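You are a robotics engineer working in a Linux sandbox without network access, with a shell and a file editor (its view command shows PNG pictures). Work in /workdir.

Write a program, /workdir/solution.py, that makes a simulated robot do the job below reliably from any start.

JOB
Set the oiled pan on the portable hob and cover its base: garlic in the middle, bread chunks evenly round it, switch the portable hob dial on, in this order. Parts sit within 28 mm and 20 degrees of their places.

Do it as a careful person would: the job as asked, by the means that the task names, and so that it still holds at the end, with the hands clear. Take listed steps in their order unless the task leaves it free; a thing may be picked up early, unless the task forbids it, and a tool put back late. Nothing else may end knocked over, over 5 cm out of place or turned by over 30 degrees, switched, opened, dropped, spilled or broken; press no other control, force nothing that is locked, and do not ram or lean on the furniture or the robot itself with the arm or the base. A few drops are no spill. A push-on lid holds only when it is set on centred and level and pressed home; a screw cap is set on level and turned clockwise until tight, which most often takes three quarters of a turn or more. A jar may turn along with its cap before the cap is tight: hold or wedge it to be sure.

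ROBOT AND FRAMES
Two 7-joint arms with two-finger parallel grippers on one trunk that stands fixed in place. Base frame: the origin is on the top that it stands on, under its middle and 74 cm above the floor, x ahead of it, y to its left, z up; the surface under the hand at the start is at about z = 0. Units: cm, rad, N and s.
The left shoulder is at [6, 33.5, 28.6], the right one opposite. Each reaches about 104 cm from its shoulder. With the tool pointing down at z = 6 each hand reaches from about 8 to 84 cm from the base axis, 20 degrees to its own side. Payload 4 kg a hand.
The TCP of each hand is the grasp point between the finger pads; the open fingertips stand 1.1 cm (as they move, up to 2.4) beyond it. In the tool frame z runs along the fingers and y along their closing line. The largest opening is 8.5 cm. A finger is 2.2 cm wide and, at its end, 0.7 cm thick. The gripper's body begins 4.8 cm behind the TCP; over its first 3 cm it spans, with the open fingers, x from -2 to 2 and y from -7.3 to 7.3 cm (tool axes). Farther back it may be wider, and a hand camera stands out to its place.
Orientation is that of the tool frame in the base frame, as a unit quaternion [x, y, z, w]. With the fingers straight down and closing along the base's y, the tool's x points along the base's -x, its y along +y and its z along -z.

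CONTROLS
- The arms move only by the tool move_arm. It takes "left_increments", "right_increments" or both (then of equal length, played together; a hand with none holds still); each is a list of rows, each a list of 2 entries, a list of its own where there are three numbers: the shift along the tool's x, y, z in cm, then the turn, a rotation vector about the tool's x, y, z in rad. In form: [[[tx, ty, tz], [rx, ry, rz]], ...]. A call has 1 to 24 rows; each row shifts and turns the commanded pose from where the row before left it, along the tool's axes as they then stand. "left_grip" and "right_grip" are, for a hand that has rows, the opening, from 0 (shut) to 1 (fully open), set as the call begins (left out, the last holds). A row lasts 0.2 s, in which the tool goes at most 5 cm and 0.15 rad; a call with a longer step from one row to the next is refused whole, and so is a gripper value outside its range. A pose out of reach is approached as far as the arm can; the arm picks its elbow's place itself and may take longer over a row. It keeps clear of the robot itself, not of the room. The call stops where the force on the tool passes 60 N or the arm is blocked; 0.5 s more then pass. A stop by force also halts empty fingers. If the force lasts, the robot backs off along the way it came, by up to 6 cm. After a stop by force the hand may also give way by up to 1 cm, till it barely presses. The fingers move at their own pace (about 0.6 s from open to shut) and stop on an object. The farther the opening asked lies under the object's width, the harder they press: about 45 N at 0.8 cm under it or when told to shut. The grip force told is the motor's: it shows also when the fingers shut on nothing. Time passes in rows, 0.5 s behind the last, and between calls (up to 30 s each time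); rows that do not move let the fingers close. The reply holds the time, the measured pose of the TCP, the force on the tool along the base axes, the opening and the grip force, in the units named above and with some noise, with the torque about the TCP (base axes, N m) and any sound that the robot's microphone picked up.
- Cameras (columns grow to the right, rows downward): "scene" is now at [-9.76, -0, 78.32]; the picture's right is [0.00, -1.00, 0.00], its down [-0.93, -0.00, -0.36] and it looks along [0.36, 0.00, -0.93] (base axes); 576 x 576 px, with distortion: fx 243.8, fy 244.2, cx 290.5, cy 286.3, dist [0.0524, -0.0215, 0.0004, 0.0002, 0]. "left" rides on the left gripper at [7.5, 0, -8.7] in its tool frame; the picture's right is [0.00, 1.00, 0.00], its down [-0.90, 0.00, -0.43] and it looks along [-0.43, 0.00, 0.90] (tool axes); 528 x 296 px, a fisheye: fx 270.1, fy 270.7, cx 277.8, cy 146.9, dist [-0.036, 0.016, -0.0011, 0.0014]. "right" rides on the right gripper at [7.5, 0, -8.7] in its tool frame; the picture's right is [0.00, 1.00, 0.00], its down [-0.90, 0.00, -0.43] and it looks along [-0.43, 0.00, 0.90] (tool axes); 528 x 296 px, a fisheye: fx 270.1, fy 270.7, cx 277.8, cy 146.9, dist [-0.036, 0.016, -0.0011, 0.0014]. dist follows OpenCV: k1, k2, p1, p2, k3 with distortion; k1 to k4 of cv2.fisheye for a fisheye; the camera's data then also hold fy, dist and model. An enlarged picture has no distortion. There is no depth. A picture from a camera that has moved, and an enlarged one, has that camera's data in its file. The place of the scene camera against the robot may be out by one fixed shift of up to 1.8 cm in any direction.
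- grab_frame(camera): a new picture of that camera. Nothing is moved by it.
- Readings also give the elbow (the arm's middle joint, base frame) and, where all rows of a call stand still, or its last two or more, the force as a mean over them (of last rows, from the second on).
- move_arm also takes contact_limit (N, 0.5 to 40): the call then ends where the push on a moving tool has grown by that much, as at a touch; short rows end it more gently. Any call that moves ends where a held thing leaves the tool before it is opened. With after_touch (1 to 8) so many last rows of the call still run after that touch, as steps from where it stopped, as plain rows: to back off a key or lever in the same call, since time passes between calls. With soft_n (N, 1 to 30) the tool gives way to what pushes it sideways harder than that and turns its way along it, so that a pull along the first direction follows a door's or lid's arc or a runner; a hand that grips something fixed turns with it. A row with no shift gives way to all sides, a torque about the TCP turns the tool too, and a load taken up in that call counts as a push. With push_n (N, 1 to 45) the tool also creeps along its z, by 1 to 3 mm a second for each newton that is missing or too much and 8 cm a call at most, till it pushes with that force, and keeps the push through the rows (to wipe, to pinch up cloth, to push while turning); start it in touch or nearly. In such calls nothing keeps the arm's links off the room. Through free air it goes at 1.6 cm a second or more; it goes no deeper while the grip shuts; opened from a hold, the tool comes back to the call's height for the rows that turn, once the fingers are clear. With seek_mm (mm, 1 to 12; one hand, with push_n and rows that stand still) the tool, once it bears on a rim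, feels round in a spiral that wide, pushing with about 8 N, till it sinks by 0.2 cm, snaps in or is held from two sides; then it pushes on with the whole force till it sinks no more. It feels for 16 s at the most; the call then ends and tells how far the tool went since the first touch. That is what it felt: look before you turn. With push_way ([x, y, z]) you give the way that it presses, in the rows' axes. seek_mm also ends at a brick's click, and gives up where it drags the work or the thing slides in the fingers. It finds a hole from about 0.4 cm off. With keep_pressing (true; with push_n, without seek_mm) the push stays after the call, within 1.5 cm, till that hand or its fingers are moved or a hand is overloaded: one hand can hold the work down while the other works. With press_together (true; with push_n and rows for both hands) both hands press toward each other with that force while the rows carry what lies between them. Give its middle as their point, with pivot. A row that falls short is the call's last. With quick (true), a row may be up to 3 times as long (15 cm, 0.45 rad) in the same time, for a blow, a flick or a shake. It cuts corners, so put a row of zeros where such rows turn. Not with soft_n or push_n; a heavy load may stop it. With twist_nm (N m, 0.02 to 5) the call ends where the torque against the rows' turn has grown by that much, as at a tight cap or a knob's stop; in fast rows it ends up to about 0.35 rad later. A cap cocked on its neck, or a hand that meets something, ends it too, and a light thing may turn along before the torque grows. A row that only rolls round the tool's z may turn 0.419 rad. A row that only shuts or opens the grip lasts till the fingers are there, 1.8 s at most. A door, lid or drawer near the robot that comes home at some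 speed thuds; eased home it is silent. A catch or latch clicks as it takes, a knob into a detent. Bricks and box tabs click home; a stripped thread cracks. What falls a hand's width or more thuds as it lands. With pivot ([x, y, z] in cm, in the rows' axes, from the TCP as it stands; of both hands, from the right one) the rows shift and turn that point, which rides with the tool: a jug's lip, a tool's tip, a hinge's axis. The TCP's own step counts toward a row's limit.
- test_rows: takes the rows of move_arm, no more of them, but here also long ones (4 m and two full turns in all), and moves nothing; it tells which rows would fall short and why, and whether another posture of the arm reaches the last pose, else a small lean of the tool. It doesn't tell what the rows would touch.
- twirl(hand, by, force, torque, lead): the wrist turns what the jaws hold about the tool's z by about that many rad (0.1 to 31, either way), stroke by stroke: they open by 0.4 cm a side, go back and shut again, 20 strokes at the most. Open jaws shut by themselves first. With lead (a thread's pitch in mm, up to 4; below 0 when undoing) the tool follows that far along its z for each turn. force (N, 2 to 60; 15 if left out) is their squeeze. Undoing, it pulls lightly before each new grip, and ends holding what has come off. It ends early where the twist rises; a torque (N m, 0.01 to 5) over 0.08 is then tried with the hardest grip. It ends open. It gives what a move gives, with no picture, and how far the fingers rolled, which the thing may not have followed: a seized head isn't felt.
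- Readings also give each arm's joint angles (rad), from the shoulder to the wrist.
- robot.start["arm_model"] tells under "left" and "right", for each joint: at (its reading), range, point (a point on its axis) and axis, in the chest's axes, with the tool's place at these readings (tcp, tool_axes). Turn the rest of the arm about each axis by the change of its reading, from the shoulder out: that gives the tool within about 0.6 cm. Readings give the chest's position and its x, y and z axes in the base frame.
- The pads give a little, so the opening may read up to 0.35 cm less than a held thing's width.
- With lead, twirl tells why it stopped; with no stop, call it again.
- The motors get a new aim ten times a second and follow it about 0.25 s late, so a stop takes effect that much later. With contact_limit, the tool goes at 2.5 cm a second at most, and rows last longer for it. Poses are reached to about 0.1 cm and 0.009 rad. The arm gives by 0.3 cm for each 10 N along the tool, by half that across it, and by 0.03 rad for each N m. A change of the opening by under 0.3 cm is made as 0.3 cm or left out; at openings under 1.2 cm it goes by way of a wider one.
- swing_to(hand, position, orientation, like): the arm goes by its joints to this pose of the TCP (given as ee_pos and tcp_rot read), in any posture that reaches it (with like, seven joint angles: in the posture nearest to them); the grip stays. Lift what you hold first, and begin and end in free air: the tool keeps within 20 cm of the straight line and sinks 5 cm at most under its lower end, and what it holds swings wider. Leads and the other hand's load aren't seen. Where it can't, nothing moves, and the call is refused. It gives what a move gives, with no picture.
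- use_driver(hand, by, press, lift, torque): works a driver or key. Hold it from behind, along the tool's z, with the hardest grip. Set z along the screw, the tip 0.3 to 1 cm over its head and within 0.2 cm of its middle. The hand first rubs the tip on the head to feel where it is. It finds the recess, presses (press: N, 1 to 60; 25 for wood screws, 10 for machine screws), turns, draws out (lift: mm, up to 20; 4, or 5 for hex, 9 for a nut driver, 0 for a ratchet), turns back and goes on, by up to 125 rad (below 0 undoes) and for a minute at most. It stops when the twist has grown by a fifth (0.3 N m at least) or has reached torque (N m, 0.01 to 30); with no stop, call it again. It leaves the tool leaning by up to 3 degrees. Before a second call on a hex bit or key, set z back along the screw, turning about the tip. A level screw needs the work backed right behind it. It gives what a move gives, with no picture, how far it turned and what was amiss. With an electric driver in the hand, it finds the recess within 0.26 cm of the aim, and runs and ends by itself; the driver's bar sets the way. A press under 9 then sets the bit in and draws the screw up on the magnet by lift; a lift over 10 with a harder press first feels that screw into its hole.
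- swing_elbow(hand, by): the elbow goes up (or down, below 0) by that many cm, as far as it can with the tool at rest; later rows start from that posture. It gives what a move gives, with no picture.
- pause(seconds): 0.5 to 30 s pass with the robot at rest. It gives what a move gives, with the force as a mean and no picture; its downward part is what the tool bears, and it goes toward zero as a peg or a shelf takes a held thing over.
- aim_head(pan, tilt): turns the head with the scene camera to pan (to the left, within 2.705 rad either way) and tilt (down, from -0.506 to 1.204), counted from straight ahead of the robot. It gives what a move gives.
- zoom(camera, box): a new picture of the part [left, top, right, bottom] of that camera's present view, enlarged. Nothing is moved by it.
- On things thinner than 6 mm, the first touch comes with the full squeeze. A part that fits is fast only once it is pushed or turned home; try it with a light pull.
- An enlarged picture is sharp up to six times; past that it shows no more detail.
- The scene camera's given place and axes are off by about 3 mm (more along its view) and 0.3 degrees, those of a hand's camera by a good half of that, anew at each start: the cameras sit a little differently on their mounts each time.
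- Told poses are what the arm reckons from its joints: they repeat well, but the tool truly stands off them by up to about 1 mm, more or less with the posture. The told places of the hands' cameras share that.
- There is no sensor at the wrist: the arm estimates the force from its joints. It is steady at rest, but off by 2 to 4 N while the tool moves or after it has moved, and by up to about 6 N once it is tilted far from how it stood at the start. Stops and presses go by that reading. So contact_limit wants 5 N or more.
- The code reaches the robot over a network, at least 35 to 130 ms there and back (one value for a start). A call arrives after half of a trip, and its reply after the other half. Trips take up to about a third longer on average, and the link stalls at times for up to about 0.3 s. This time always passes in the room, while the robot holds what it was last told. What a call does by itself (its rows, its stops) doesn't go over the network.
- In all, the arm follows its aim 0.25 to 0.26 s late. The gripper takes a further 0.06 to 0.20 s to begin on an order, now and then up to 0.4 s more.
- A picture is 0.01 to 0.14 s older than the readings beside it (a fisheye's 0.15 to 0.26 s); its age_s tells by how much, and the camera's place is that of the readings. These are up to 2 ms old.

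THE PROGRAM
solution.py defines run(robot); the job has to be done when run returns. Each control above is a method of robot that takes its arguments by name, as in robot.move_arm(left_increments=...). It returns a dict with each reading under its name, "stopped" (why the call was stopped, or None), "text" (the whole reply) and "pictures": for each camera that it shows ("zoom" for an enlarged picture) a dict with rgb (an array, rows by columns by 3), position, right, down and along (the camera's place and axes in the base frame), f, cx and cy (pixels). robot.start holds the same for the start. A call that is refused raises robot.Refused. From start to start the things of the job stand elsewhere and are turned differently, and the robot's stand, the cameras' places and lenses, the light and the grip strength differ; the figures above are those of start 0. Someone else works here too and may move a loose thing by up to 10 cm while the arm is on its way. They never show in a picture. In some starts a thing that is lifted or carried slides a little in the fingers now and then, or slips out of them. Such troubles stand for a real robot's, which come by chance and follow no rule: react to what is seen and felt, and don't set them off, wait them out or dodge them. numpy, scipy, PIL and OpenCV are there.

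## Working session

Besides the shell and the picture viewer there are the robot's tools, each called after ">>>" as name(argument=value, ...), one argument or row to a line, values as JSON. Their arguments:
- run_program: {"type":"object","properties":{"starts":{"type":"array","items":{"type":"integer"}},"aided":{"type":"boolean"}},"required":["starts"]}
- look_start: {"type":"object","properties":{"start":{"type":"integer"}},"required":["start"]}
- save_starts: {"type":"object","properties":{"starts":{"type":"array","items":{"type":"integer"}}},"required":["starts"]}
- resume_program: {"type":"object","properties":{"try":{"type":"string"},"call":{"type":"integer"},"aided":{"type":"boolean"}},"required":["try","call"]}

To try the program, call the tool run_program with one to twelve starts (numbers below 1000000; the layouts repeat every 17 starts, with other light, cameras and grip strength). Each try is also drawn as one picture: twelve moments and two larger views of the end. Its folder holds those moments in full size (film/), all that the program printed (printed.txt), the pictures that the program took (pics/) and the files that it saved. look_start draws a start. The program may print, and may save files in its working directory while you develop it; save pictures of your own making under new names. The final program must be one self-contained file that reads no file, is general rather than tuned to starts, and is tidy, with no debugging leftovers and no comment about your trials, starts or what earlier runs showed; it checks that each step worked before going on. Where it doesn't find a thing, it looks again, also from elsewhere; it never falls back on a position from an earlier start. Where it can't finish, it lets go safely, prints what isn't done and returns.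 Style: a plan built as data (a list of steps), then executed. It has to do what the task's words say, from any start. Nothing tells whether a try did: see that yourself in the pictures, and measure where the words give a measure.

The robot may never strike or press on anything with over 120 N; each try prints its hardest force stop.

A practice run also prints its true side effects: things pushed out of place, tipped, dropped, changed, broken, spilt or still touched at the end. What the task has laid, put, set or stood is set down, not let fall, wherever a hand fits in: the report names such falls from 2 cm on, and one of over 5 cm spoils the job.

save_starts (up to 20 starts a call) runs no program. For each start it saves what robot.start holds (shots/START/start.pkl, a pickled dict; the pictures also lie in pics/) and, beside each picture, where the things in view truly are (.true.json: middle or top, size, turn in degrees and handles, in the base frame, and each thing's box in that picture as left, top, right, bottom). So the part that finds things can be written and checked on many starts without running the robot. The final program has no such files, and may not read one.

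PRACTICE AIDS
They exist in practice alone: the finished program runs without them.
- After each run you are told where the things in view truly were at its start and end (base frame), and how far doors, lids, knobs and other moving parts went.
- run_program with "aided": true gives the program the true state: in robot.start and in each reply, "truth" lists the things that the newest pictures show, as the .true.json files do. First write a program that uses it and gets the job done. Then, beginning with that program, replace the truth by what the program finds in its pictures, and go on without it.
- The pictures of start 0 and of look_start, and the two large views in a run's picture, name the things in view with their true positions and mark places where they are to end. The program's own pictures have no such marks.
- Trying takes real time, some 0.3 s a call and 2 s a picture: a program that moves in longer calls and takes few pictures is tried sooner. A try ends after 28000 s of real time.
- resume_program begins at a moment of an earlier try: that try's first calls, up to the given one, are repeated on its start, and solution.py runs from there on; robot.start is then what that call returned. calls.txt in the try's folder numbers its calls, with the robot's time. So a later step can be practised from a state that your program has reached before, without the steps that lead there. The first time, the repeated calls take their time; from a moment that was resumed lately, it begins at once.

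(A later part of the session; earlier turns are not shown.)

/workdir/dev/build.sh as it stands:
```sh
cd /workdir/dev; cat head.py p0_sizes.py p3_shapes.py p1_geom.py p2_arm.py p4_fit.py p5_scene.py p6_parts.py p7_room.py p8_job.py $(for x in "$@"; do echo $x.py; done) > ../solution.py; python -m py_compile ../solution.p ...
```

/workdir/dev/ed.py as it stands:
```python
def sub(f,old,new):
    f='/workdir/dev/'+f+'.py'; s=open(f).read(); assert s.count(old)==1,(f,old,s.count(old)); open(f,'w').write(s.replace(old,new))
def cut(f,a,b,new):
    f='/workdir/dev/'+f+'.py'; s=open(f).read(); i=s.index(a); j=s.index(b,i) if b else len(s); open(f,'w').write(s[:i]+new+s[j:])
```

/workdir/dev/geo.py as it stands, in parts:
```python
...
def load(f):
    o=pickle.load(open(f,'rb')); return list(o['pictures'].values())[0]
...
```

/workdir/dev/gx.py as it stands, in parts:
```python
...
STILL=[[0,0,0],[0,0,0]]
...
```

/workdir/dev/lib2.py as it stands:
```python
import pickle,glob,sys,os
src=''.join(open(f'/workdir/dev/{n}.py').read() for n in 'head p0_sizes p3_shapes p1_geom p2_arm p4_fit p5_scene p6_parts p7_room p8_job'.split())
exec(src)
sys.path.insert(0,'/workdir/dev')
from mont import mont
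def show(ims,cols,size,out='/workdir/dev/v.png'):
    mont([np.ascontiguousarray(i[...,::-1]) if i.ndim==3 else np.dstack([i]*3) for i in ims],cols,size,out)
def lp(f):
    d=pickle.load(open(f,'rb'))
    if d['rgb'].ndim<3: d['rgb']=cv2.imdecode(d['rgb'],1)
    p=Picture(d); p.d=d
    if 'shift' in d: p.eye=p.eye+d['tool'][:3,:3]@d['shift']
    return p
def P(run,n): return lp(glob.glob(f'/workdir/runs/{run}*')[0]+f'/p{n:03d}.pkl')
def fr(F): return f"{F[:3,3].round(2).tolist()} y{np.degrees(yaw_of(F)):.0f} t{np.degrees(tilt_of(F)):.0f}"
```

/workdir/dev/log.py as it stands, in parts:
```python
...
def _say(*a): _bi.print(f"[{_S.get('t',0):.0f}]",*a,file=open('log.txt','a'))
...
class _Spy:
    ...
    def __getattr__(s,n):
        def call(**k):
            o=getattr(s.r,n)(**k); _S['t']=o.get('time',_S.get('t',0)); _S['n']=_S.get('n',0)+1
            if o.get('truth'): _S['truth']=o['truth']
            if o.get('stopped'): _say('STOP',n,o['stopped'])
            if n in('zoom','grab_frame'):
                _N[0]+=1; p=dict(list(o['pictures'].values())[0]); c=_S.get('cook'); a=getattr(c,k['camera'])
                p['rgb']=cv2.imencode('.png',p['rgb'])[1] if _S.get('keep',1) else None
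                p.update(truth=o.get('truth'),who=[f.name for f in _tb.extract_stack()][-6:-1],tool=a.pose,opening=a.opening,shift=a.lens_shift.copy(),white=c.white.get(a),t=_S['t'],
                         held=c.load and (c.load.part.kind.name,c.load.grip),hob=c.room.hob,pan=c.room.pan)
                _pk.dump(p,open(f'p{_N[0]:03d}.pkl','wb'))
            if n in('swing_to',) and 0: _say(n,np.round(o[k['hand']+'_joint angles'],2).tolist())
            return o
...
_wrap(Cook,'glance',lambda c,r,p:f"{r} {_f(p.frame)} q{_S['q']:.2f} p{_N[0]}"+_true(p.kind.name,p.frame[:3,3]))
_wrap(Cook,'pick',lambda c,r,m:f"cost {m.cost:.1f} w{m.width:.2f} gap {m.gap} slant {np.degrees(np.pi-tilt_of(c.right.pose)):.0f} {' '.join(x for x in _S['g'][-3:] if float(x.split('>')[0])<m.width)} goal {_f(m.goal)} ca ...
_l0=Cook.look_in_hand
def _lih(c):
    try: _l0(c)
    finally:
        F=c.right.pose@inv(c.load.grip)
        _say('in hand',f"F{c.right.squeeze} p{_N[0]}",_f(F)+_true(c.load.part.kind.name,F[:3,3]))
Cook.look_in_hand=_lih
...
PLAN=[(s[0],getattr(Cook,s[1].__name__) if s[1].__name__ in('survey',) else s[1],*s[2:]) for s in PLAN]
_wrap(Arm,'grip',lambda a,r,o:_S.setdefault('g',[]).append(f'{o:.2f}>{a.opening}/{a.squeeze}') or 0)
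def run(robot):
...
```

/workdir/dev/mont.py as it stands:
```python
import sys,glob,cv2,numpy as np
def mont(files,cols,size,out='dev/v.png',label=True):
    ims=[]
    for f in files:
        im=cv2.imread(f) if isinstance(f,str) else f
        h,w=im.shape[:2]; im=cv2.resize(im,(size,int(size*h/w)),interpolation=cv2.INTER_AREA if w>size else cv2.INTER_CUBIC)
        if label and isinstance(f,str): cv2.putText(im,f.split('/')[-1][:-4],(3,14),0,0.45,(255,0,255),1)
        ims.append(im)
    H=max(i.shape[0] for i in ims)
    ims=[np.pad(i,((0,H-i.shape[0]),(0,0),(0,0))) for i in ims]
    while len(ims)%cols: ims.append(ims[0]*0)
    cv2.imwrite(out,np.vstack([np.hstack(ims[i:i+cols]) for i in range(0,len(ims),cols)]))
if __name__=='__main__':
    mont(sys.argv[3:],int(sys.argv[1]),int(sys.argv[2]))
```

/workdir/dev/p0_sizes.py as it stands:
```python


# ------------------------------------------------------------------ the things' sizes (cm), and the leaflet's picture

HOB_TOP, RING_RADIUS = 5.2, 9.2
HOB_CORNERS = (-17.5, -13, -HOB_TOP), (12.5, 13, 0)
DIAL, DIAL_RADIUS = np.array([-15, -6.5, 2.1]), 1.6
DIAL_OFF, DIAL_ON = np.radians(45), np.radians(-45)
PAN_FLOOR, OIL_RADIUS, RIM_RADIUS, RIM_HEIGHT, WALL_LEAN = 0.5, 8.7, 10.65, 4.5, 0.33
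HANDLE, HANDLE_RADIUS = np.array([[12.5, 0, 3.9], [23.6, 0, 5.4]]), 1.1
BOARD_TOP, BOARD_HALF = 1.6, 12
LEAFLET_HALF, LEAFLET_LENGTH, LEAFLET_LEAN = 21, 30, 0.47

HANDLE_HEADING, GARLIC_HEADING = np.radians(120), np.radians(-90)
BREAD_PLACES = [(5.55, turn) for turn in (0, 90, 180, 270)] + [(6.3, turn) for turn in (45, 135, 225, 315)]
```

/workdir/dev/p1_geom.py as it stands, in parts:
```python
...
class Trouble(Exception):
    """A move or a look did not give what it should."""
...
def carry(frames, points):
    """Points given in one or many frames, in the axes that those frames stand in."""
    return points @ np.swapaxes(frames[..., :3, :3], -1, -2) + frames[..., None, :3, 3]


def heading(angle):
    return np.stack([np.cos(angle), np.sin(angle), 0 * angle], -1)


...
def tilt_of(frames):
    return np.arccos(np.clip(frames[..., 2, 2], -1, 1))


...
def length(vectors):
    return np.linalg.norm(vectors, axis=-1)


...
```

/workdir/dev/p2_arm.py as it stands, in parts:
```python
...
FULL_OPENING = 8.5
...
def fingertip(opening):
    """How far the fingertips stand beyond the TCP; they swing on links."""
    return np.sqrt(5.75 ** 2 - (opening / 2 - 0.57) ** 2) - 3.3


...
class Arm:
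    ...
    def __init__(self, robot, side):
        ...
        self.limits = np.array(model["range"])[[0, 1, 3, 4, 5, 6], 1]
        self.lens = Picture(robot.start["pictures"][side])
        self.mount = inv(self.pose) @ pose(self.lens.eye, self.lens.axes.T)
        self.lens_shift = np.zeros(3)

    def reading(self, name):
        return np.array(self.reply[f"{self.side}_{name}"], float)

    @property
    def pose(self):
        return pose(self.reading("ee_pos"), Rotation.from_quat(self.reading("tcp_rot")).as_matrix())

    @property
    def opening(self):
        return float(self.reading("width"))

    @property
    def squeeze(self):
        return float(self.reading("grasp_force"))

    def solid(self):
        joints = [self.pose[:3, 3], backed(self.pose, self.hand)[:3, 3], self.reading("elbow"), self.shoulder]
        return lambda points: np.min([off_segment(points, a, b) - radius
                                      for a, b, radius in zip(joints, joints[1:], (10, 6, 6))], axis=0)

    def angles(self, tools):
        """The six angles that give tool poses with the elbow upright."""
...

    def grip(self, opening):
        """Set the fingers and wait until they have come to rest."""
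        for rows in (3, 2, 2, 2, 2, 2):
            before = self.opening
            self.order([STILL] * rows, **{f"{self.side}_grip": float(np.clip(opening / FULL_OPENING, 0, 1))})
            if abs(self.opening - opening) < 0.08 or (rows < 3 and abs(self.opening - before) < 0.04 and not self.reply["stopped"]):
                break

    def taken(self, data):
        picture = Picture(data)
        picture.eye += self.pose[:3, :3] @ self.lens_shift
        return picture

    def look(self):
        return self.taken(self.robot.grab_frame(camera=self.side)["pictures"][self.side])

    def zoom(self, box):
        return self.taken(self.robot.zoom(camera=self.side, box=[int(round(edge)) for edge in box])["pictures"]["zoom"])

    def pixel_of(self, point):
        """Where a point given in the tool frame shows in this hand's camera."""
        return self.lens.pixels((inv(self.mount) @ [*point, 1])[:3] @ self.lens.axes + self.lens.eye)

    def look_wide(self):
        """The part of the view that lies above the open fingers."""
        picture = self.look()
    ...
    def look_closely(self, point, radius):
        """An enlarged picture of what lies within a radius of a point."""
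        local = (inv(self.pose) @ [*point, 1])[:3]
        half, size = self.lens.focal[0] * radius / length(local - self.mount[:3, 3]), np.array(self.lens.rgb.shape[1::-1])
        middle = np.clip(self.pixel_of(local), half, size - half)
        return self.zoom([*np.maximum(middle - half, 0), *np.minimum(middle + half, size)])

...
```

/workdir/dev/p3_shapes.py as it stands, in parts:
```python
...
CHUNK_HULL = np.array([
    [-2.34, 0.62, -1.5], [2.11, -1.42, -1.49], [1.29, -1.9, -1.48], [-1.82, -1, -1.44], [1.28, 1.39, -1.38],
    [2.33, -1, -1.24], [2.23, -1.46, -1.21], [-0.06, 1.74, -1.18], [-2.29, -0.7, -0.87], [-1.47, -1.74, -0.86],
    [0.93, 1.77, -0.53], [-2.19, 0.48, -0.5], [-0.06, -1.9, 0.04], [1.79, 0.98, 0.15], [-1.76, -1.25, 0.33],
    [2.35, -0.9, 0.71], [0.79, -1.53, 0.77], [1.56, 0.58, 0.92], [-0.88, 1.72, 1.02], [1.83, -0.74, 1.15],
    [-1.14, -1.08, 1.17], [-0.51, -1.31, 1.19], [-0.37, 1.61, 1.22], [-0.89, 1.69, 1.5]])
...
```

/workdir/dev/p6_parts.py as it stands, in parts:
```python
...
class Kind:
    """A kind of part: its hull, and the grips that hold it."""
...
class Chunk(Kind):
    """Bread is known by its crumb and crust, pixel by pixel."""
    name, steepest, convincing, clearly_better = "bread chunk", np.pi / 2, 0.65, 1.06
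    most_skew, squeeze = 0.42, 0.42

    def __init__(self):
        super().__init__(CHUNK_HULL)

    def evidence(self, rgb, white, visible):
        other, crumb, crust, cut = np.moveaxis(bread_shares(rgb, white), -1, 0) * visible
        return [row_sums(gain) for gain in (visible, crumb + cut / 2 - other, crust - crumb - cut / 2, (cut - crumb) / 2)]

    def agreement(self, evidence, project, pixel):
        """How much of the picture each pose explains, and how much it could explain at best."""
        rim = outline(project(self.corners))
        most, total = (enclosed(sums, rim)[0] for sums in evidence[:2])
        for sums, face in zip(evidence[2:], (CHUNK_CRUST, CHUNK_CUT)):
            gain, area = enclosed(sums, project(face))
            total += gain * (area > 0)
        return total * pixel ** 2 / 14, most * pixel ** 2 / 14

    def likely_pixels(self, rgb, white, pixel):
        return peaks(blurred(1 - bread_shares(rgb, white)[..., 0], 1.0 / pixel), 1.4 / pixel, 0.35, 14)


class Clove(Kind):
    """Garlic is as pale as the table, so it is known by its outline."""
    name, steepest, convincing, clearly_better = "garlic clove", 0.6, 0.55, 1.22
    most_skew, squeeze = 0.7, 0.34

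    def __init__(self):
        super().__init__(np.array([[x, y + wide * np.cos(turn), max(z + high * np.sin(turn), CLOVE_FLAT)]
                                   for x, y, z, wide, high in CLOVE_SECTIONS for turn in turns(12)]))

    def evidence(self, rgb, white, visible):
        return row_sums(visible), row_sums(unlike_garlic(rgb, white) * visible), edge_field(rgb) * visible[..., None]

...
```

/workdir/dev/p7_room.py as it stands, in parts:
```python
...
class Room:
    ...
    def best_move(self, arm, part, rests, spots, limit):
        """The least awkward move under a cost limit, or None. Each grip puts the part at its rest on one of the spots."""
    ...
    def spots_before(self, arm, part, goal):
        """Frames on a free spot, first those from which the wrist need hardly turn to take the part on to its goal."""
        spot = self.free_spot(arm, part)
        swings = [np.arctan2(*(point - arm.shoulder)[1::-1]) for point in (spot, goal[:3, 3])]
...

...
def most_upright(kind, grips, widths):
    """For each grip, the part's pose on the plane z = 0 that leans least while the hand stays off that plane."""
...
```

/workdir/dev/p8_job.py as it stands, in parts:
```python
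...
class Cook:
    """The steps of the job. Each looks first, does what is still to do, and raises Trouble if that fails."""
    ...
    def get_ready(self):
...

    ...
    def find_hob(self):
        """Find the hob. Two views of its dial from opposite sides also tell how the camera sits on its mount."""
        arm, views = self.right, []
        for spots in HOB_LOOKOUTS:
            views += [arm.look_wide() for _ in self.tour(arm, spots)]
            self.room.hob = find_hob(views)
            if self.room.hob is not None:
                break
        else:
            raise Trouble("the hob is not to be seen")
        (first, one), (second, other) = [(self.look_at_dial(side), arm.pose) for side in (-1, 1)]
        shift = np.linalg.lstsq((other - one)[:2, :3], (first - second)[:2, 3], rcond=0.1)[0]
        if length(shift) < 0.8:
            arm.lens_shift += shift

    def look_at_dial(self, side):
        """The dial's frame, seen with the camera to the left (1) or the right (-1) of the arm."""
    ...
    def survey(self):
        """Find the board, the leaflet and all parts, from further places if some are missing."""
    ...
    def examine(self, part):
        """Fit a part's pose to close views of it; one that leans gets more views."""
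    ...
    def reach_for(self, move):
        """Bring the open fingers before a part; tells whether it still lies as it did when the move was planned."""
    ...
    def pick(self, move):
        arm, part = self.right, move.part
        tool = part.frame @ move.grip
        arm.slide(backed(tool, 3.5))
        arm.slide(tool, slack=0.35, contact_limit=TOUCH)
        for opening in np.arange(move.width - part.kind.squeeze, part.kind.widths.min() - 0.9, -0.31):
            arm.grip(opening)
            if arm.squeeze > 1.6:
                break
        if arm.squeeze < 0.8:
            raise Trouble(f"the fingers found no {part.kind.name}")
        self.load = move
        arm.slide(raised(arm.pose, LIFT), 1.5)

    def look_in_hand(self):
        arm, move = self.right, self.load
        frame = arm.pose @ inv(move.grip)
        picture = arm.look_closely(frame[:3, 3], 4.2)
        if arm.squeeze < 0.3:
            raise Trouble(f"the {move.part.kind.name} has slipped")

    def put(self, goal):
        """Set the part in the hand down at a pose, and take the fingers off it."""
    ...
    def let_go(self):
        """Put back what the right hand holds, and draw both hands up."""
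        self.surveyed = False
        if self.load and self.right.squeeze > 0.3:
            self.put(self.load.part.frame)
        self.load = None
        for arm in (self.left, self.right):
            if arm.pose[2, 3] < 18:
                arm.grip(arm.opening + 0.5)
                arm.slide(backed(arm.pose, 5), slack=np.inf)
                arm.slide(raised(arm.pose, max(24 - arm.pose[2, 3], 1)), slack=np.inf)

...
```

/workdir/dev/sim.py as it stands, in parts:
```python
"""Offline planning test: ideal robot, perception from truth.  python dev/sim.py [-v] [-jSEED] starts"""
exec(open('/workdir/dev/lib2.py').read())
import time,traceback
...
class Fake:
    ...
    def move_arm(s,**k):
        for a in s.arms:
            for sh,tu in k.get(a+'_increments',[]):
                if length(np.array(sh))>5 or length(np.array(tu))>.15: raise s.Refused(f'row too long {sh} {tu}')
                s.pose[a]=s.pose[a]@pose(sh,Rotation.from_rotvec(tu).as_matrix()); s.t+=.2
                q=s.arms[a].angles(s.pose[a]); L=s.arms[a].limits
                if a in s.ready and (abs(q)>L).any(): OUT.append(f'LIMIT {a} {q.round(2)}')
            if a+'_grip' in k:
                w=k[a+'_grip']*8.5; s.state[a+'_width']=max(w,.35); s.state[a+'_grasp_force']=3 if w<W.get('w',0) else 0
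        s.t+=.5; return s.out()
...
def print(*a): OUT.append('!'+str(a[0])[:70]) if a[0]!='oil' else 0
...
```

```bash
cd /workdir; cat > /tmp/e.py <<'E'
exec(open('/workdir/dev/ed.py').read())
sub('p0_sizes','HOB_CORNERS = (-17.5, -13, -HOB_TOP), (12.5, 13, 0)','HOB_CORNERS = (-17.95, -13.45, -HOB_TOP), (12.95, 13.45, 0)')
cut('p2_arm','    @property\n    def squeeze','    def solid','''    def squeeze(self):
        """The grip force. One reading is noisy, so a faint one is taken twice more."""
        readings = [self.reading("grasp_force")]
        while 0.1 < max(readings) < 3 and len(readings) < 3:
            self.order([STILL])
            readings.append(self.reading("grasp_force"))
        return float(np.mean(readings))

''')
cut('p2_arm','    def grip(self','    def taken','''    def grip(self, opening):
        """Set the fingers and wait until they have come to rest."""
        order = {f"{self.side}_grip": float(np.clip(opening / FULL_OPENING, 0, 1))}
        self.order([STILL] * 3, **order)
        for _ in range(5):
            before = self.opening
            if abs(before - opening) < 0.1:
                break
            self.order([STILL] * 2, **order if abs(before - opening) > 0.4 else {})
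            if abs(self.opening - before) < 0.05 and not self.reply["stopped"]:
                break

    def close_gently(self, width, force):
        """Close on a soft thing of about this width until it presses back with the force; tells whether it does.

        The fingers make no short moves, so each short step begins by opening them."""
        for opening in width - 0.15 * np.arange(1, 10):
            if self.opening < opening + 0.4:
                self.grip(opening + 0.55)
            self.grip(opening)
            if self.squeeze() > force:
                return True
        return False

''')
sub('p6_parts','most_skew, squeeze = 0.42, 0.42','most_skew, squeeze = 0.42, 0.95')
sub('p6_parts','most_skew, squeeze = 0.7, 0.34','most_skew, squeeze = 0.7, 2.5')
cut('p8_job','        for opening in np.arange(move.width','        self.load = move','''        if not arm.close_gently(move.width, part.kind.squeeze):
            raise Trouble(f"the fingers found no {part.kind.name}")
''')
sub('p8_job','''        picture = arm.look_closely(frame[:3, 3], 4.2)
        if arm.squeeze < 0.3:''','''        picture = arm.look_closely(frame[:3, 3], 4.2)
        if arm.squeeze() < 0.25:''')
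sub('p8_job','''            if arm.squeeze < 0.3:
                break''','''            if arm.squeeze() < 0.25:
                break''')
sub('p8_job','self.right.squeeze > 0.3','self.right.squeeze() > 0.25')
sub('p8_job','''        if length(shift) < 0.8:
            arm.lens_shift += shift
''','''        if length(shift) < 0.8:
            arm.lens_shift += shift
            self.room.hob[:2, 3] += (first[:3, 3] + one[:3, :3] @ shift - self.room.dial)[:2]
''')
sub('log',"{a.opening}/{a.squeeze}'","{a.opening}/{a.reading(\"grasp_force\")}'")
sub('log','F{c.right.squeeze}','F{c.right.reading(\'grasp_force\')}')
sub('log',"{' '.join(x for x in _S['g'][-3:] if float(x.split('>')[0])<m.width)}","{_S['g'][-1]}")
sub('sim',"s.state[a+'_grasp_force']=3 if","s.state[a+'_grasp_force']=4 if")
E
python /tmp/e.py; cat > dev/tumble.py <<'E'
from types import SimpleNamespace as _NS
def _tr(name,P):
    T=[t for t in _S.get('truth',[]) if t['name']==name]
    return min(T,key=lambda t:length(P-t['centre'])) if T else None
def _run(robot):
    c=Cook(robot); c.get_ready(); c.find_hob(); c.survey(); arm,room=c.right,c.room
    K=c.kinds['bread chunk']; K.most_skew=0.55; Kind.__init__(K,CHUNK_HULL); base=K.costs.copy(); rs=np.random.default_rng(SEED); recs=[]
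    def fresh():
        c.let_go(); c.survey()
    part=None
    for n in range(CYCLES):
        try:
            if part not in room.parts or (n%5==0 and tilt_of(part.frame)<.1):
                ch=[p for p in room.parts if p.kind is K]; tl=[p for p in ch if tilt_of(p.frame)>.3]
                part=(tl or ch)[rs.integers(len(tl or ch))]
            c.examine(part); t0=_tr(K.name,part.frame[:3,3]); est=part.frame
            if n and recs: recs[-1].setdefault('after',(est,t0))
            ax=np.round(K.grips[:,:3,1]*20); key=np.unique(ax*np.sign(ax@[1,.37,.11])[:,None],axis=0,return_inverse=True)[1].ravel()
            K.costs=base+rs.uniform(0,5,key.max()+1)[key]
            Q=np.eye(4) if tilt_of(est)>.1 and rs.random()<.35 else pose(rotation=Rotation.random(random_state=rs).as_matrix())
            rests=most_upright(_NS(corners=carry(Q,K.corners)),Q@K.grips,K.widths)@Q
            lc=globals()['lean_cost']; globals()['lean_cost']=lambda r:lc(r@inv(Q))*.5
            try: m=room.best_move(arm,part,rests,room.spots_before(arm,part,np.eye(4)+pose((30,0,0))-np.eye(4)),30)
            finally: globals()['lean_cost']=lc
            if not m: _say('no move'); part=None; continue
            if not c.reach_for(m): continue
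            r=dict(est=part.frame,t0=t0,grip=m.grip,width=m.width,gap=m.gap,goal=m.goal); recs.append(r); g0=len(_S['g']); s0=_S.get('stops',0)
            try: c.pick(m)
            finally: r['g']=_S['g'][g0:]; r['stops']=_S.get('stops',0)-s0
            r['lifted']=arm.pose@inv(m.grip); arm.look_closely(r['lifted'][:3,3],4.2); r['t1']=_tr(K.name,r['lifted'][:3,3]); r['F1']=arm.squeeze()
            c.put(m.goal); r['put']=True
        except Trouble as e:
            _say('trouble',e)
            if recs: recs[-1].setdefault('trouble',str(e)[:60])
            try: fresh()
            except Trouble as e: _say('trouble2',e); c.load=None; fresh()
        _pk.dump(recs,open('recs.pkl','wb'))
    c.let_go()
SEED,CYCLES=1,36
E
python - <<'E'
exec(open('/workdir/dev/ed.py').read())
sub('log',"if o.get('stopped'): _say('STOP',n,o['stopped'])","if o.get('stopped'): _say('STOP',o['stopped'][11:].split(';')[0][:70]); _S['stops']=_S.get('stops',0)+1")
E
sh dev/build.sh log tumble
```

```text
1575 ../solution.py
```

>>> run_program(
  starts=[15],
  aided=true,
)

```text
start 15: the program ran to its end; ended at 2011 s after 1184 calls; force stops 0; side effects: chunk broken; picture: runs/022_start15/film.png
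truly, at the start (base frame, cm): oiled pan middle [34.5, 37.1, 3.3], turned 63.0 degrees; garlic clove middle [28.8, -36.9, 0.9], turned -81.0 degrees; bread chunk middle [18.5, -17.8, 1.5], turned 72.0 degrees; bread chunk middle [18.2, -26.0, 1.5], turned 141.0 degrees; bread chunk middle [35.3, -12.5, 3.1], turned -6.0 degrees; bread chunk middle [25.8, -27.2, 3.1], turned -63.0 degrees; bread chunk middle [34.9, -27.7, 3.1], turned -4.0 degrees; bread chunk middle [47.4, -6.3, 2.0], turned 29.0 degrees; bread chunk middle [42.8, -19.9, 3.1], turned 91.0 degrees; bread chunk middle [42.5, -31.5, 3.1], turned -178.0 degrees; portable hob dial middle [23.8, 1.9, 6.3], turned to 0.0 degrees (shut 0.0, open 90.0); leaflet middle [61.1, -22.7, 13.3], turned -91.0 degrees; bread board middle [35.0, -20.1, 0.8], turned -90.0 degrees
truly, at the end (base frame, cm): oiled pan middle [34.5, 37.1, 3.3], turned 63.0 degrees; garlic clove middle [28.8, -36.9, 0.9], turned -81.0 degrees; bread chunk middle [18.5, -17.8, 1.5], turned 72.0 degrees; bread chunk middle [18.2, -26.0, 1.5], turned 141.0 degrees; bread chunk middle [27.2, -16.2, 3.1], turned -31.0 degrees; bread chunk middle [25.8, -27.2, 3.1], turned -63.0 degrees; bread chunk middle [34.9, -27.8, 3.1], turned -4.0 degrees; bread chunk middle [38.1, -46.7, 1.5], turned -129.0 degrees; bread chunk middle [38.7, -18.7, 2.8], turned -134.0 degrees; bread chunk middle [42.5, -31.5, 3.1], turned -178.0 degrees; portable hob dial middle [23.8, 1.9, 6.3], turned to 0.0 degrees (shut 0.0, open 90.0); bread board middle [35.0, -20.1, 0.8], turned -90.0 degrees; leaflet middle [61.1, -22.7, 13.3], turned -91.0 degrees
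truly, parts that move: portable hob dial turns from 0 (shut) to 90 (open) degrees: 0 at the start, 0 to 0 on the way, 0 at the end
```

```bash
cd /workdir; cat > dev/tt.py <<'E'
exec(open('/workdir/dev/lib2.py').read())
def drop(d,ang=0.44):
    k=np.arange(3000)+.5; z=1-2*k/3000; D=np.c_[np.sqrt(1-z*z)[:,None]*heading(k*2.399963)[:,:2],z]; D=D[D@d>np.cos(ang)]
    return np.ptp(CHUNK_HULL@d)-np.ptp(CHUNK_HULL@D.T,axis=0).min()
def skew(d):
    l=CHUNK_HULL@d; w=np.exp(np.outer([-1,1],l)/.12); t=w@CHUNK_HULL/w.sum(1,keepdims=True); v=t[1]-t[0]; return length(v-d*(v@d))/np.ptp(l)
for run in sys.argv[1:]:
  for i,r in enumerate(pickle.load(open(glob.glob(f'/workdir/runs/{run}*')[0]+'/recs.pkl','rb'))):
    d=r['grip'][:3,1]; t0,t1=r['t0'],r.get('t1'); last=r['g'][-1] if r['g'] else '0>0/0'; op=float(last.split('>')[1].split('/')[0])
    loc=carry(inv(r['grip']),CHUNK_HULL); tc=loc[[loc[:,1].argmin(),loc[:,1].argmax()]]
    s=f"{i:2d} t{t0['tilt']:3d} e{np.degrees(tilt_of(r['est']))-t0['tilt']:3.0f} d{(d*np.sign(d[1]+1e-3)).round(2)} w{r['width']:.2f} dw{op-r['width']:5.2f} sk{skew(d):.2f} dr{drop(d):.2f} x{tc[:,0].round(1)} z{(fingertip(r['width'])-tc[:,2]).round(1)} st{r['stops']}"
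    if t1: s+=f" F{r['F1']:.1f} mv{length(np.subtract(t1['centre'],t0['centre'])-[0,0,5]):.1f} dt{t1['tilt']-t0['tilt']} dy{(t1['yaw']-t0['yaw']+180)%360-180:.0f}"
    print(s,f"g{np.degrees(tilt_of(r['goal'])):.0f}",r.get('trouble','')[:28])
E
python dev/tt.py 022; grep -c . runs/022*/log.txt; grep "trouble\|no move\|END" runs/022*/log.txt | cut -c1-150
```

```text
 0 t 78 e  1 d[0. 1. 0.] w3.67 dw-0.28 sk0.25 dr0.00 x[1.4 0.4] z[-0.5 -0.4] st1 g113 the right arm ended 2.9 cm a
 1 t 82 e -4 d[-0.25  0.93 -0.26] w3.77 dw-0.30 sk0.06 dr0.10 x[-0.4  0.7] z[0.6 0.5] st0 F1.5 mv0.1 dt0 dy0 g48 a bread chunk is not where i
 2 t  0 e  0 d[0.87 0.5  0.  ] w4.37 dw-0.27 sk0.17 dr0.25 x[1.1 0. ] z[0.4 0.9] st0 F0.0 mv5.0 dt0 dy1 g55 the bread chunk has slipped
 3 t  0 e  0 d[ 0.26  0.97 -0.  ] w4.01 dw-0.62 sk0.28 dr0.32 x[ 0.6 -0.7] z[ 0.6 -0.1] st0 F1.6 mv0.2 dt0 dy-1 g74 
 4 t123 e -6 d[-0.22  0.84 -0.5 ] w3.90 dw-0.12 sk0.08 dr0.30 x[0. 0.] z[0.9 0.9] st0 F0.8 mv0.1 dt0 dy0 g140 
 5 t123 e -5 d[-0.22  0.84 -0.5 ] w3.90 dw-0.27 sk0.08 dr0.30 x[-0.4 -0.4] z[0.9 0.9] st0 F1.6 mv0.1 dt0 dy0 g40 
 6 t  0 e  0 d[0.87 0.5  0.  ] w4.37 dw-0.35 sk0.17 dr0.25 x[1.  0.2] z[0.2 1. ] st1 g74 the right arm ended 2.8 cm a
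 7 t  0 e  0 d[0. 1. 0.] w3.67 dw-0.32 sk0.25 dr0.00 x[-1.4 -0.8] z[-0.5  0.3] st0 F1.2 mv0.1 dt0 dy1 g45 
 8 t  0 e  0 d[ 0.71  0.71 -0.  ] w4.23 dw-0.41 sk0.08 dr0.22 x[0.6 0.2] z[1.3 0.2] st0 F1.5 mv0.1 dt0 dy-2 g4 
 9 t  0 e  0 d[ 0.71  0.71 -0.  ] w4.23 dw-0.49 sk0.08 dr0.22 x[0.6 0.8] z[1.2 0.2] st0 F1.6 mv0.1 dt0 dy-2 g66 
10 t 83 e -4 d[-0.87  0.    0.5 ] w4.33 dw-0.47 sk0.25 dr0.35 x[-0.1  0.5] z[1.  0.6] st0 F1.3 mv0.2 dt0 dy0 g24 
11 t  0 e  0 d[0.5  0.87 0.  ] w4.24 dw-0.61 sk0.14 dr0.51 x[0.7 0.3] z[0.2 0.4] st0 F1.8 mv0.2 dt0 dy0 g23 
12 t  0 e  0 d[0. 1. 0.] w3.67 dw-0.32 sk0.25 dr0.00 x[-1.1 -0.8] z[-0.3  0.7] st0 F3.1 mv0.0 dt1 dy0 g44 
13 t  0 e  0 d[0. 1. 0.] w3.67 dw-0.47 sk0.25 dr0.00 x[-0.4 -0.5] z[-1.2 -0.2] st0 F2.6 mv0.2 dt0 dy-1 g80 
14 t 82 e -2 d[0.43 0.75 0.5 ] w4.03 dw-0.52 sk0.03 dr0.10 x[0.2 0.7] z[0.4 0.9] st0 F2.0 mv0.2 dt0 dy0 g16 
15 t  0 e  0 d[0.71 0.71 0.  ] w4.23 dw-0.52 sk0.08 dr0.19 x[-0.3 -0.4] z[0.1 1.1] st0 F1.8 mv0.1 dt0 dy-1 g50 
16 t  0 e  0 d[ 0.71  0.71 -0.  ] w4.23 dw-0.80 sk0.08 dr0.22 x[ 0.5 -0.5] z[ 0.4 -0.1] st4 F1.1 mv0.4 dt0 dy-8 g95 
17 t 83 e  3 d[0.35 0.35 0.87] w3.83 dw-0.71 sk0.32 dr0.68 x[-0.2  1.2] z[1.4 1. ] st0 F1.5 mv0.1 dt0 dy1 g38 
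18 t  0 e  0 d[-0.68  0.68  0.26] w4.80 dw-0.55 sk0.28 dr0.87 x[-0.4 -0.4] z[ 0.8 -0.6] st1 F1.6 mv0.1 dt1 dy1 g74 a bread chunk is not where i
19 t163 e -5 d[ 0.75  0.43 -0.5 ] w4.28 dw-0.93 sk0.15 dr0.33 x[ 0.5 -0.3] z[0.6 0.9] st0 F1.9 mv0.1 dt0 dy-2 g112 
20 t163 e -9 d[-0.71  0.71  0.  ] w4.70 dw-0.41 sk0.32 dr0.96 x[0.3 0.2] z[0.2 2. ] st1 g64 the right arm ended 3.5 cm a
21 t163 e -9 d[ 0.    0.97 -0.26] w3.83 dw-0.67 sk0.09 dr0.15 x[0.  0.1] z[1.2 1. ] st0 F2.1 mv0.2 dt-1 dy1 g156 a bread chunk is not where i
22 t163 e -2 d[ 0.25  0.93 -0.26] w3.82 dw-0.70 sk0.20 dr0.15 x[-0.1 -0.3] z[0.7 0.3] st0 F1.7 mv0.1 dt0 dy2 g132 
23 t163 e-10 d[ 0.25  0.93 -0.26] w3.82 dw-0.78 sk0.20 dr0.13 x[0.4 0.1] z[0.3 0.6] st0 F2.9 mv0.1 dt0 dy1 g96 
24 t163 e -8 d[ 0.75  0.43 -0.5 ] w4.28 dw-0.73 sk0.15 dr0.33 x[ 0.5 -0.1] z[0.3 1. ] st0 F0.6 mv0.1 dt0 dy0 g124 
155
[118] trouble the right arm ended 2.9 cm and 0.00 rad short (stopped in row 3 (right hand): the held thing left the tool; the commanded pose is now th
[119] trouble2 the right arm has no free way
[172] no move
[200] no move
[288] trouble a bread chunk is not where it was seen
[354] trouble the bread chunk has slipped
[620] trouble the right arm ended 2.8 cm and 0.00 rad short (stopped in row 3 (right hand): the held thing left the tool; the commanded pose is now th
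[1353] trouble a bread chunk is not where it was seen
[1477] trouble the right arm ended 3.5 cm and 0.00 rad short (stopped in row 2 (right hand): the held thing left the tool; the commanded pose is now t
[1650] trouble a bread chunk is not where it was seen
[1685] trouble a bread chunk is not where it was seen
[1720] trouble a bread chunk is not where it was seen
[1755] trouble a bread chunk is not where it was seen
[2011] END real 1686 cpu 283 pics 302 calls 1184
```

```bash
cd /workdir; python - <<'E'
import pickle,glob
R=pickle.load(open(glob.glob('/workdir/runs/022*')[0]+'/recs.pkl','rb'))
for i in (0,2,3,6,8,9,11,12,13,15,16,17,18,19,20):
    r=R[i]; print(i,r['t0']['centre'][:2],round(r['width'],2),' '.join(x for k,x in enumerate(r['g']) if k%2==0 or float(x.split('/')[1])>.2))
E
grep -n "STOP" runs/022*/log.txt | cut -c1-90
```

```text
0 [47.4, -6.3] 3.67 3.52>3.39/1.6
2 [27.3, -16.1] 4.37 4.22>4.25/0.1 4.07>4.1/1.7
3 [38.3, -46.2] 4.01 3.86>3.82/0.2 3.71>3.71/0.0 3.56>3.55/0.0 3.41>3.39/1.9
6 [38.1, -46.8] 4.37 4.22>4.29/0.2 4.07>4.02/1.4
8 [36.1, -18.8] 4.23 4.08>4.1/0.1 3.93>3.82/1.5
9 [37.9, -18.2] 4.23 4.08>4.1/0.0 3.93>4.02/0.0 3.78>3.74/1.9
11 [38.1, -18.5] 4.24 4.09>4.1/0.0 3.94>3.98/0.1 3.79>3.78/0.6 3.64>3.63/2.2
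12 [38.6, -18.6] 3.67 3.52>3.51/0.5 3.37>3.35/2.2
13 [40.0, -19.5] 3.67 3.52>3.51/0.4 3.37>3.35/1.1 3.22>3.2/2.9
15 [37.5, -17.5] 4.23 4.08>4.1/0.1 3.93>4.02/0.1 3.78>3.71/2.4
16 [38.0, -16.5] 4.23 4.08>4.13/0.1 3.93>3.98/0.5 3.78>3.78/0.8 3.63>3.63/0.0 3.48>3.51/0.0 3.33>3.43/1.3
17 [38.0, -18.5] 3.83 3.68>3.63/0.0 3.53>3.55/0.1 3.38>3.35/0.0 3.23>3.28/0.2 3.08>3.12/1.1
18 [37.6, -18.4] 4.8 4.65>4.68/0.1 4.50>4.52/0.1 4.35>4.37/0.7 4.20>4.25/1.8
19 [34.0, -22.5] 4.28 4.13>4.13/0.0 3.98>4.02/0.0 3.83>3.78/0.1 3.68>3.71/0.1 3.53>3.55/0.8 3.38>3.35/2.1
20 [40.1, -18.1] 4.7 4.55>4.52/0.0 4.40>4.45/0.3 4.25>4.29/1.1
7:[118] STOP row 3 (right hand): the held thing left the tool
20:[270] STOP row 10 (right hand): the held thing left the tool
48:[620] STOP row 3 (right hand): the held thing left the tool
90:[1167] STOP row 3 (right hand): the held thing left the tool
91:[1171] STOP row 3 (right hand): the held thing left the tool
92:[1176] STOP row 3 (right hand): the held thing left the tool
93:[1178] STOP row 3 (right hand): the held thing left the tool
102:[1309] STOP row 3 (right hand): the held thing left the tool
114:[1477] STOP row 2 (right hand): the held thing left the tool
```

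```bash
cd /workdir; sed -n '4,16p;118,136p' runs/022*/log.txt | grep -v "survey" | cut -c1-400
```

```text
[60] !!     g[28.8, -37.1, 0.9]y-82 | b[47.1, -6.6, 2.2]y4 t87 | b[42.7, -20.1, 3.1]y93 | b[42.5, -31.6, 3.1]y-177 | b[35.2, -12.5, 3.1]y-5 | b[18.4, -17.9, 1.4]y70 | b[34.9, -27.8, 3.2]y-3 | b[25.9, -27.2, 3.1]y-61 | b[18.2, -26.1, 1.4]y143
[96] examine [47.21, -6.42, 2.2] y36 t79 q0.87 TRUE [47.4, -6.3, 2.0] y29.0 t78 
[109] glance True [47.21, -6.18, 2.2] y35 t79 q0.90 p17 TRUE [47.4, -6.3, 2.0] y29.0 t78 
[118] STOP row 3 (right hand): the held thing left the tool
[118] trouble the right arm ended 2.9 cm and 0.00 rad short (stopped in row 3 (right hand): the held thing left the tool; the commanded pose is now the measured one)
[119] trouble2 the right arm has no free way
[141] !!     g[28.8, -37.1, 0.9]y-82 | b[42.5, -31.6, 3.1]y-177 | b[35.2, -12.5, 3.1]y-5 | b[18.4, -17.9, 1.4]y70 | b[18.2, -26.1, 1.4]y143 | b[42.7, -20.1, 3.1]y93 | b[25.9, -27.2, 3.1]y-61 | b[34.9, -27.8, 3.2]y-3 | b[48.2, -7.0, 2.2]y39 t79
[172] examine [48.19, -7.09, 2.15] y1 t84 q0.91 TRUE [48.4, -7.0, 2.0] y4.0 t82 
[172] no move
[200] examine [48.18, -7.1, 2.17] y-7 t84 q0.88 TRUE [48.4, -7.0, 2.0] y4.0 t82 
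[200] no move
[233] examine [48.26, -7.05, 2.16] y12 t78 q0.88 TRUE [48.4, -7.0, 2.0] y4.0 t82 
[1516] !!     g[28.8, -37.1, 0.9]y-82 | b[18.4, -17.9, 1.4]y70 | b[38.1, -46.9, 1.5]y-128 | b[18.2, -26.1, 1.4]y143 | b[25.9, -27.2, 3.1]y-61 | b[34.9, -27.8, 3.2]y-3 | b[27.2, -16.1, 3.1]y-29 | b[42.5, -31.6, 3.1]y-177 | b[40.0, -18.2, 2.9]y167 t154
[1531] examine [39.88, -18.32, 3.06] y157 t154 q0.74 TRUE [39.9, -18.1, 2.8] y156.0 t163 
[1540] glance True [39.8, -18.26, 3.06] y157 t154 q0.73 p208 TRUE [39.9, -18.1, 2.8] y156.0 t163 
[1557] pick cost 1.5 w3.83 gap 0.7 slant 10 3.23>3.16/1.9 goal [38.0, -18.0, 3.44] y-50 t156 call 889 
[1568] in hand F2.2 p210 [37.97, -18.02, 8.42] y-49 t156 TRUE [38.0, -18.1, 8.2] y-47.0 t157
[1588] examine [37.64, -17.9, 3.17] y-50 t147 q0.72 TRUE [37.8, -18.0, 2.8] y-46.0 t163 
[1597] glance False [37.64, -17.9, 3.17] y-50 t147 q0.59 p215 TRUE [37.8, -18.0, 2.8] y-46.0 t163 
[1608] examine [37.65, -18.08, 2.93] y-45 t160 q0.68 TRUE [37.8, -18.0, 2.8] y-46.0 t163 
[1625] examine [37.64, -18.13, 2.85] y-46 t159 q0.67 TRUE [37.8, -18.0, 2.8] y-46.0 t163 
[1639] glance False [37.64, -18.13, 2.85] y-46 t159 q0.60 p224 TRUE [37.8, -18.0, 2.8] y-46.0 t163 
[1650] trouble a bread chunk is not where it was seen
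[1670] !!     g[28.8, -37.1, 0.9]y-82 | b[42.5, -31.6, 3.1]y-177 | b[18.4, -17.9, 1.4]y70 | b[38.1, -46.9, 1.5]y-128 | b[18.2, -26.1, 1.4]y143 | b[25.9, -27.2, 3.1]y-61 | b[27.2, -16.1, 3.1]y-29 | b[34.9, -27.8, 3.2]y-3 | b[37.6, -18.1, 2.8]y-46 t159
[1685] trouble a bread chunk is not where it was seen
[1706] !!     g[28.8, -37.1, 0.9]y-82 | b[42.5, -31.6, 3.1]y-177 | b[38.1, -46.9, 1.5]y-128 | b[18.4, -17.9, 1.4]y70 | b[34.9, -27.8, 3.2]y-3 | b[18.2, -26.1, 1.4]y143 | b[25.9, -27.2, 3.1]y-61 | b[27.2, -16.1, 3.1]y-29 | b[37.6, -18.1, 2.8]y-46 t159
[1720] trouble a bread chunk is not where it was seen
[1740] !!     g[28.8, -37.1, 0.9]y-82 | b[18.4, -17.9, 1.4]y70 | b[42.5, -31.6, 3.1]y-177 | b[38.1, -46.9, 1.5]y-128 | b[18.2, -26.1, 1.4]y143 | b[25.9, -27.2, 3.1]y-61 | b[34.9, -27.8, 3.2]y-3 | b[27.2, -16.1, 3.1]y-29 | b[37.6, -18.1, 2.8]y-46 t159
```

```bash
cd /workdir
cat > /tmp/a.py <<'E'
exec(open('/workdir/dev/lib2.py').read())
H=ConvexHull(CHUNK_HULL); w=np.array([(a,b,6-a-b) for a in range(7) for b in range(7-a)])/6
skin=np.unique((w@CHUNK_HULL[H.simplices]).reshape(-1,3).round(2),axis=0); print(len(skin))
def feat(grip,width):
    x,y,z=carry(inv(grip),skin).T; inset=np.minimum(1.1-abs(x),fingertip(width-.3)-z); ys=np.array([-y,y])
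    r=[np.where(inset>m,ys,-9).max(-1) for m in (0,.2,.4)]
    W=np.exp((ys-r[0][:,None])/.12)*(inset>0); t=W@np.c_[x,z]/W.sum(1,keepdims=True)
    return r[0].sum(),r[0]-r[1],r[0]-r[2],length(t[0]-t[1])/r[0].sum(),(r[0][1]-r[0][0])/2
for i,r in enumerate(pickle.load(open(glob.glob('/workdir/runs/022*')[0]+'/recs.pkl','rb'))):
    w,l2,l4,sk,off=feat(r['grip'],r['width']); op=float(r['g'][-1].split('>')[1].split('/')[0])
    print(f"{i:2d} w{r['width']:.2f} eff{w:.2f} d{op-w:5.2f} l2{l2.round(2)} l4{l4.round(2)} sk{sk:.2f}",'FAIL' if i in(0,2,6,20) else 'dent' if r['stops'] else '')
print('production')
seen=set()
for f in sorted(glob.glob('/workdir/runs/018_start*/p*.pkl')):
    d=pickle.load(open(f,'rb'))
    if d['held'] and d['held'][0][0]=='b':
        g=d['held'][1]; k=tuple(g.round(2).ravel())
        if k in seen: continue
        seen.add(k); W=np.ptp(CHUNK_HULL@g[:3,1]); w,l2,l4,sk,off=feat(g,W)
        print(f"{f[23:-9]}:{d['t']:.0f} w{W:.2f} l4{l4.round(2)} sk{sk:.2f}",end=' | ')
E
OMP_NUM_THREADS=1 python /tmp/a.py
```

```text
794
 0 w3.67 eff3.66 d-0.27 l2[0. 0.] l4[0.   0.01] sk0.09 FAIL
 1 w3.77 eff3.77 d-0.30 l2[0. 0.] l4[0. 0.] sk0.06 
 2 w4.37 eff4.37 d-0.27 l2[0.03 0.  ] l4[0.07 0.  ] sk0.13 FAIL
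 3 w4.01 eff3.98 d-0.59 l2[0.   0.04] l4[0.   0.08] sk0.14 
 4 w3.90 eff3.90 d-0.12 l2[0. 0.] l4[0. 0.] sk0.06 
 5 w3.90 eff3.90 d-0.27 l2[0. 0.] l4[0. 0.] sk0.07 
 6 w4.37 eff4.37 d-0.35 l2[0.03 0.  ] l4[0.07 0.  ] sk0.12 FAIL
 7 w3.67 eff3.67 d-0.32 l2[0. 0.] l4[0.   0.01] sk0.10 
 8 w4.23 eff4.23 d-0.41 l2[0. 0.] l4[0.   0.02] sk0.08 
 9 w4.23 eff4.23 d-0.49 l2[0. 0.] l4[0.   0.04] sk0.07 
10 w4.33 eff4.33 d-0.47 l2[0. 0.] l4[0. 0.] sk0.10 
11 w4.24 eff4.24 d-0.61 l2[0. 0.] l4[0.15 0.  ] sk0.13 
12 w3.67 eff3.67 d-0.32 l2[0. 0.] l4[0.   0.01] sk0.14 
13 w3.67 eff3.66 d-0.46 l2[0. 0.] l4[0.   0.01] sk0.16 
14 w4.03 eff4.03 d-0.52 l2[0. 0.] l4[0.07 0.  ] sk0.07 
15 w4.23 eff4.23 d-0.52 l2[0.02 0.  ] l4[0.04 0.  ] sk0.07 
16 w4.23 eff4.21 d-0.78 l2[0.   0.02] l4[0.   0.04] sk0.07 dent
17 w3.83 eff3.82 d-0.70 l2[0. 0.] l4[0. 0.] sk0.30 
18 w4.80 eff4.72 d-0.47 l2[0.   0.13] l4[0.   0.26] sk0.10 dent
19 w4.28 eff4.28 d-0.93 l2[0. 0.] l4[0. 0.] sk0.14 
20 w4.70 eff4.70 d-0.41 l2[0. 0.] l4[0.06 0.  ] sk0.30 FAIL
21 w3.83 eff3.83 d-0.67 l2[0. 0.] l4[0. 0.] sk0.10 
22 w3.82 eff3.82 d-0.70 l2[0. 0.] l4[0. 0.] sk0.12 
23 w3.82 eff3.82 d-0.78 l2[0. 0.] l4[0.02 0.  ] sk0.15 
24 w4.28 eff4.28 d-0.73 l2[0. 0.] l4[0.05 0.  ] sk0.11 
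production
0:268 w4.23 l4[0.01 0.02] sk0.09 | 0:317 w3.67 l4[0.01 0.  ] sk0.14 | 0:470 w4.37 l4[0.   0.03] sk0.09 | 0:509 w3.67 l4[0.01 0.  ] sk0.08 | 0:730 w4.69 l4[0.04 0.1 ] sk0.24 | 0:768 w3.67 l4[0.   0.01] sk0.08 | 0:830 w4.09 l4[0.31 0.  ] sk0.19 | 0:930 w5.10 l4[0.04 0.16] sk0.20 | 10:324 w4.24 l4[0.   0.09] sk0.12 | 10:442 w4.23 l4[0.02 0.01] sk0.09 | 10:483 w3.67 l4[0.01 0.  ] sk0.08 | 10:581 w4.95 l4[0.01 0.16] sk0.11 | 10:961 w3.90 l4[0. 0.] sk0.06 | 10:1108 w4.26 l4[0.05 0.13] sk0.07 | 12:233 w3.67 l4[0.   0.01] sk0.16 | 12:274 w3.67 l4[0.01 0.  ] sk0.14 | 12:322 w4.23 l4[0.02 0.  ] sk0.08 | 12:577 w5.00 l4[0.12 0.06] sk0.15 | 15:263 w3.67 l4[0.01 0.  ] sk0.10 | 15:307 w4.23 l4[0.   0.02] sk0.08 | 15:662 w4.84 l4[0.18 0.06] sk0.30 | 8:313 w4.23 l4[0.   0.04] sk0.09 | 8:358 w3.96 l4[0.   0.22] sk0.14 | 8:643 w4.43 l4[0.02 0.12] sk0.16 | 8:680 w3.67 l4[0.   0.01] sk0.14 | 8:732 w4.70 l4[0.13 0.23] sk0.25 | 8:824 w4.32 l4[0. 0.] sk0.05 | 8:923 w4.32 l4[0.03 0.  ] sk0.05 | 8:973 w3.96 l4[0. 0.] sk0.19 | 
```

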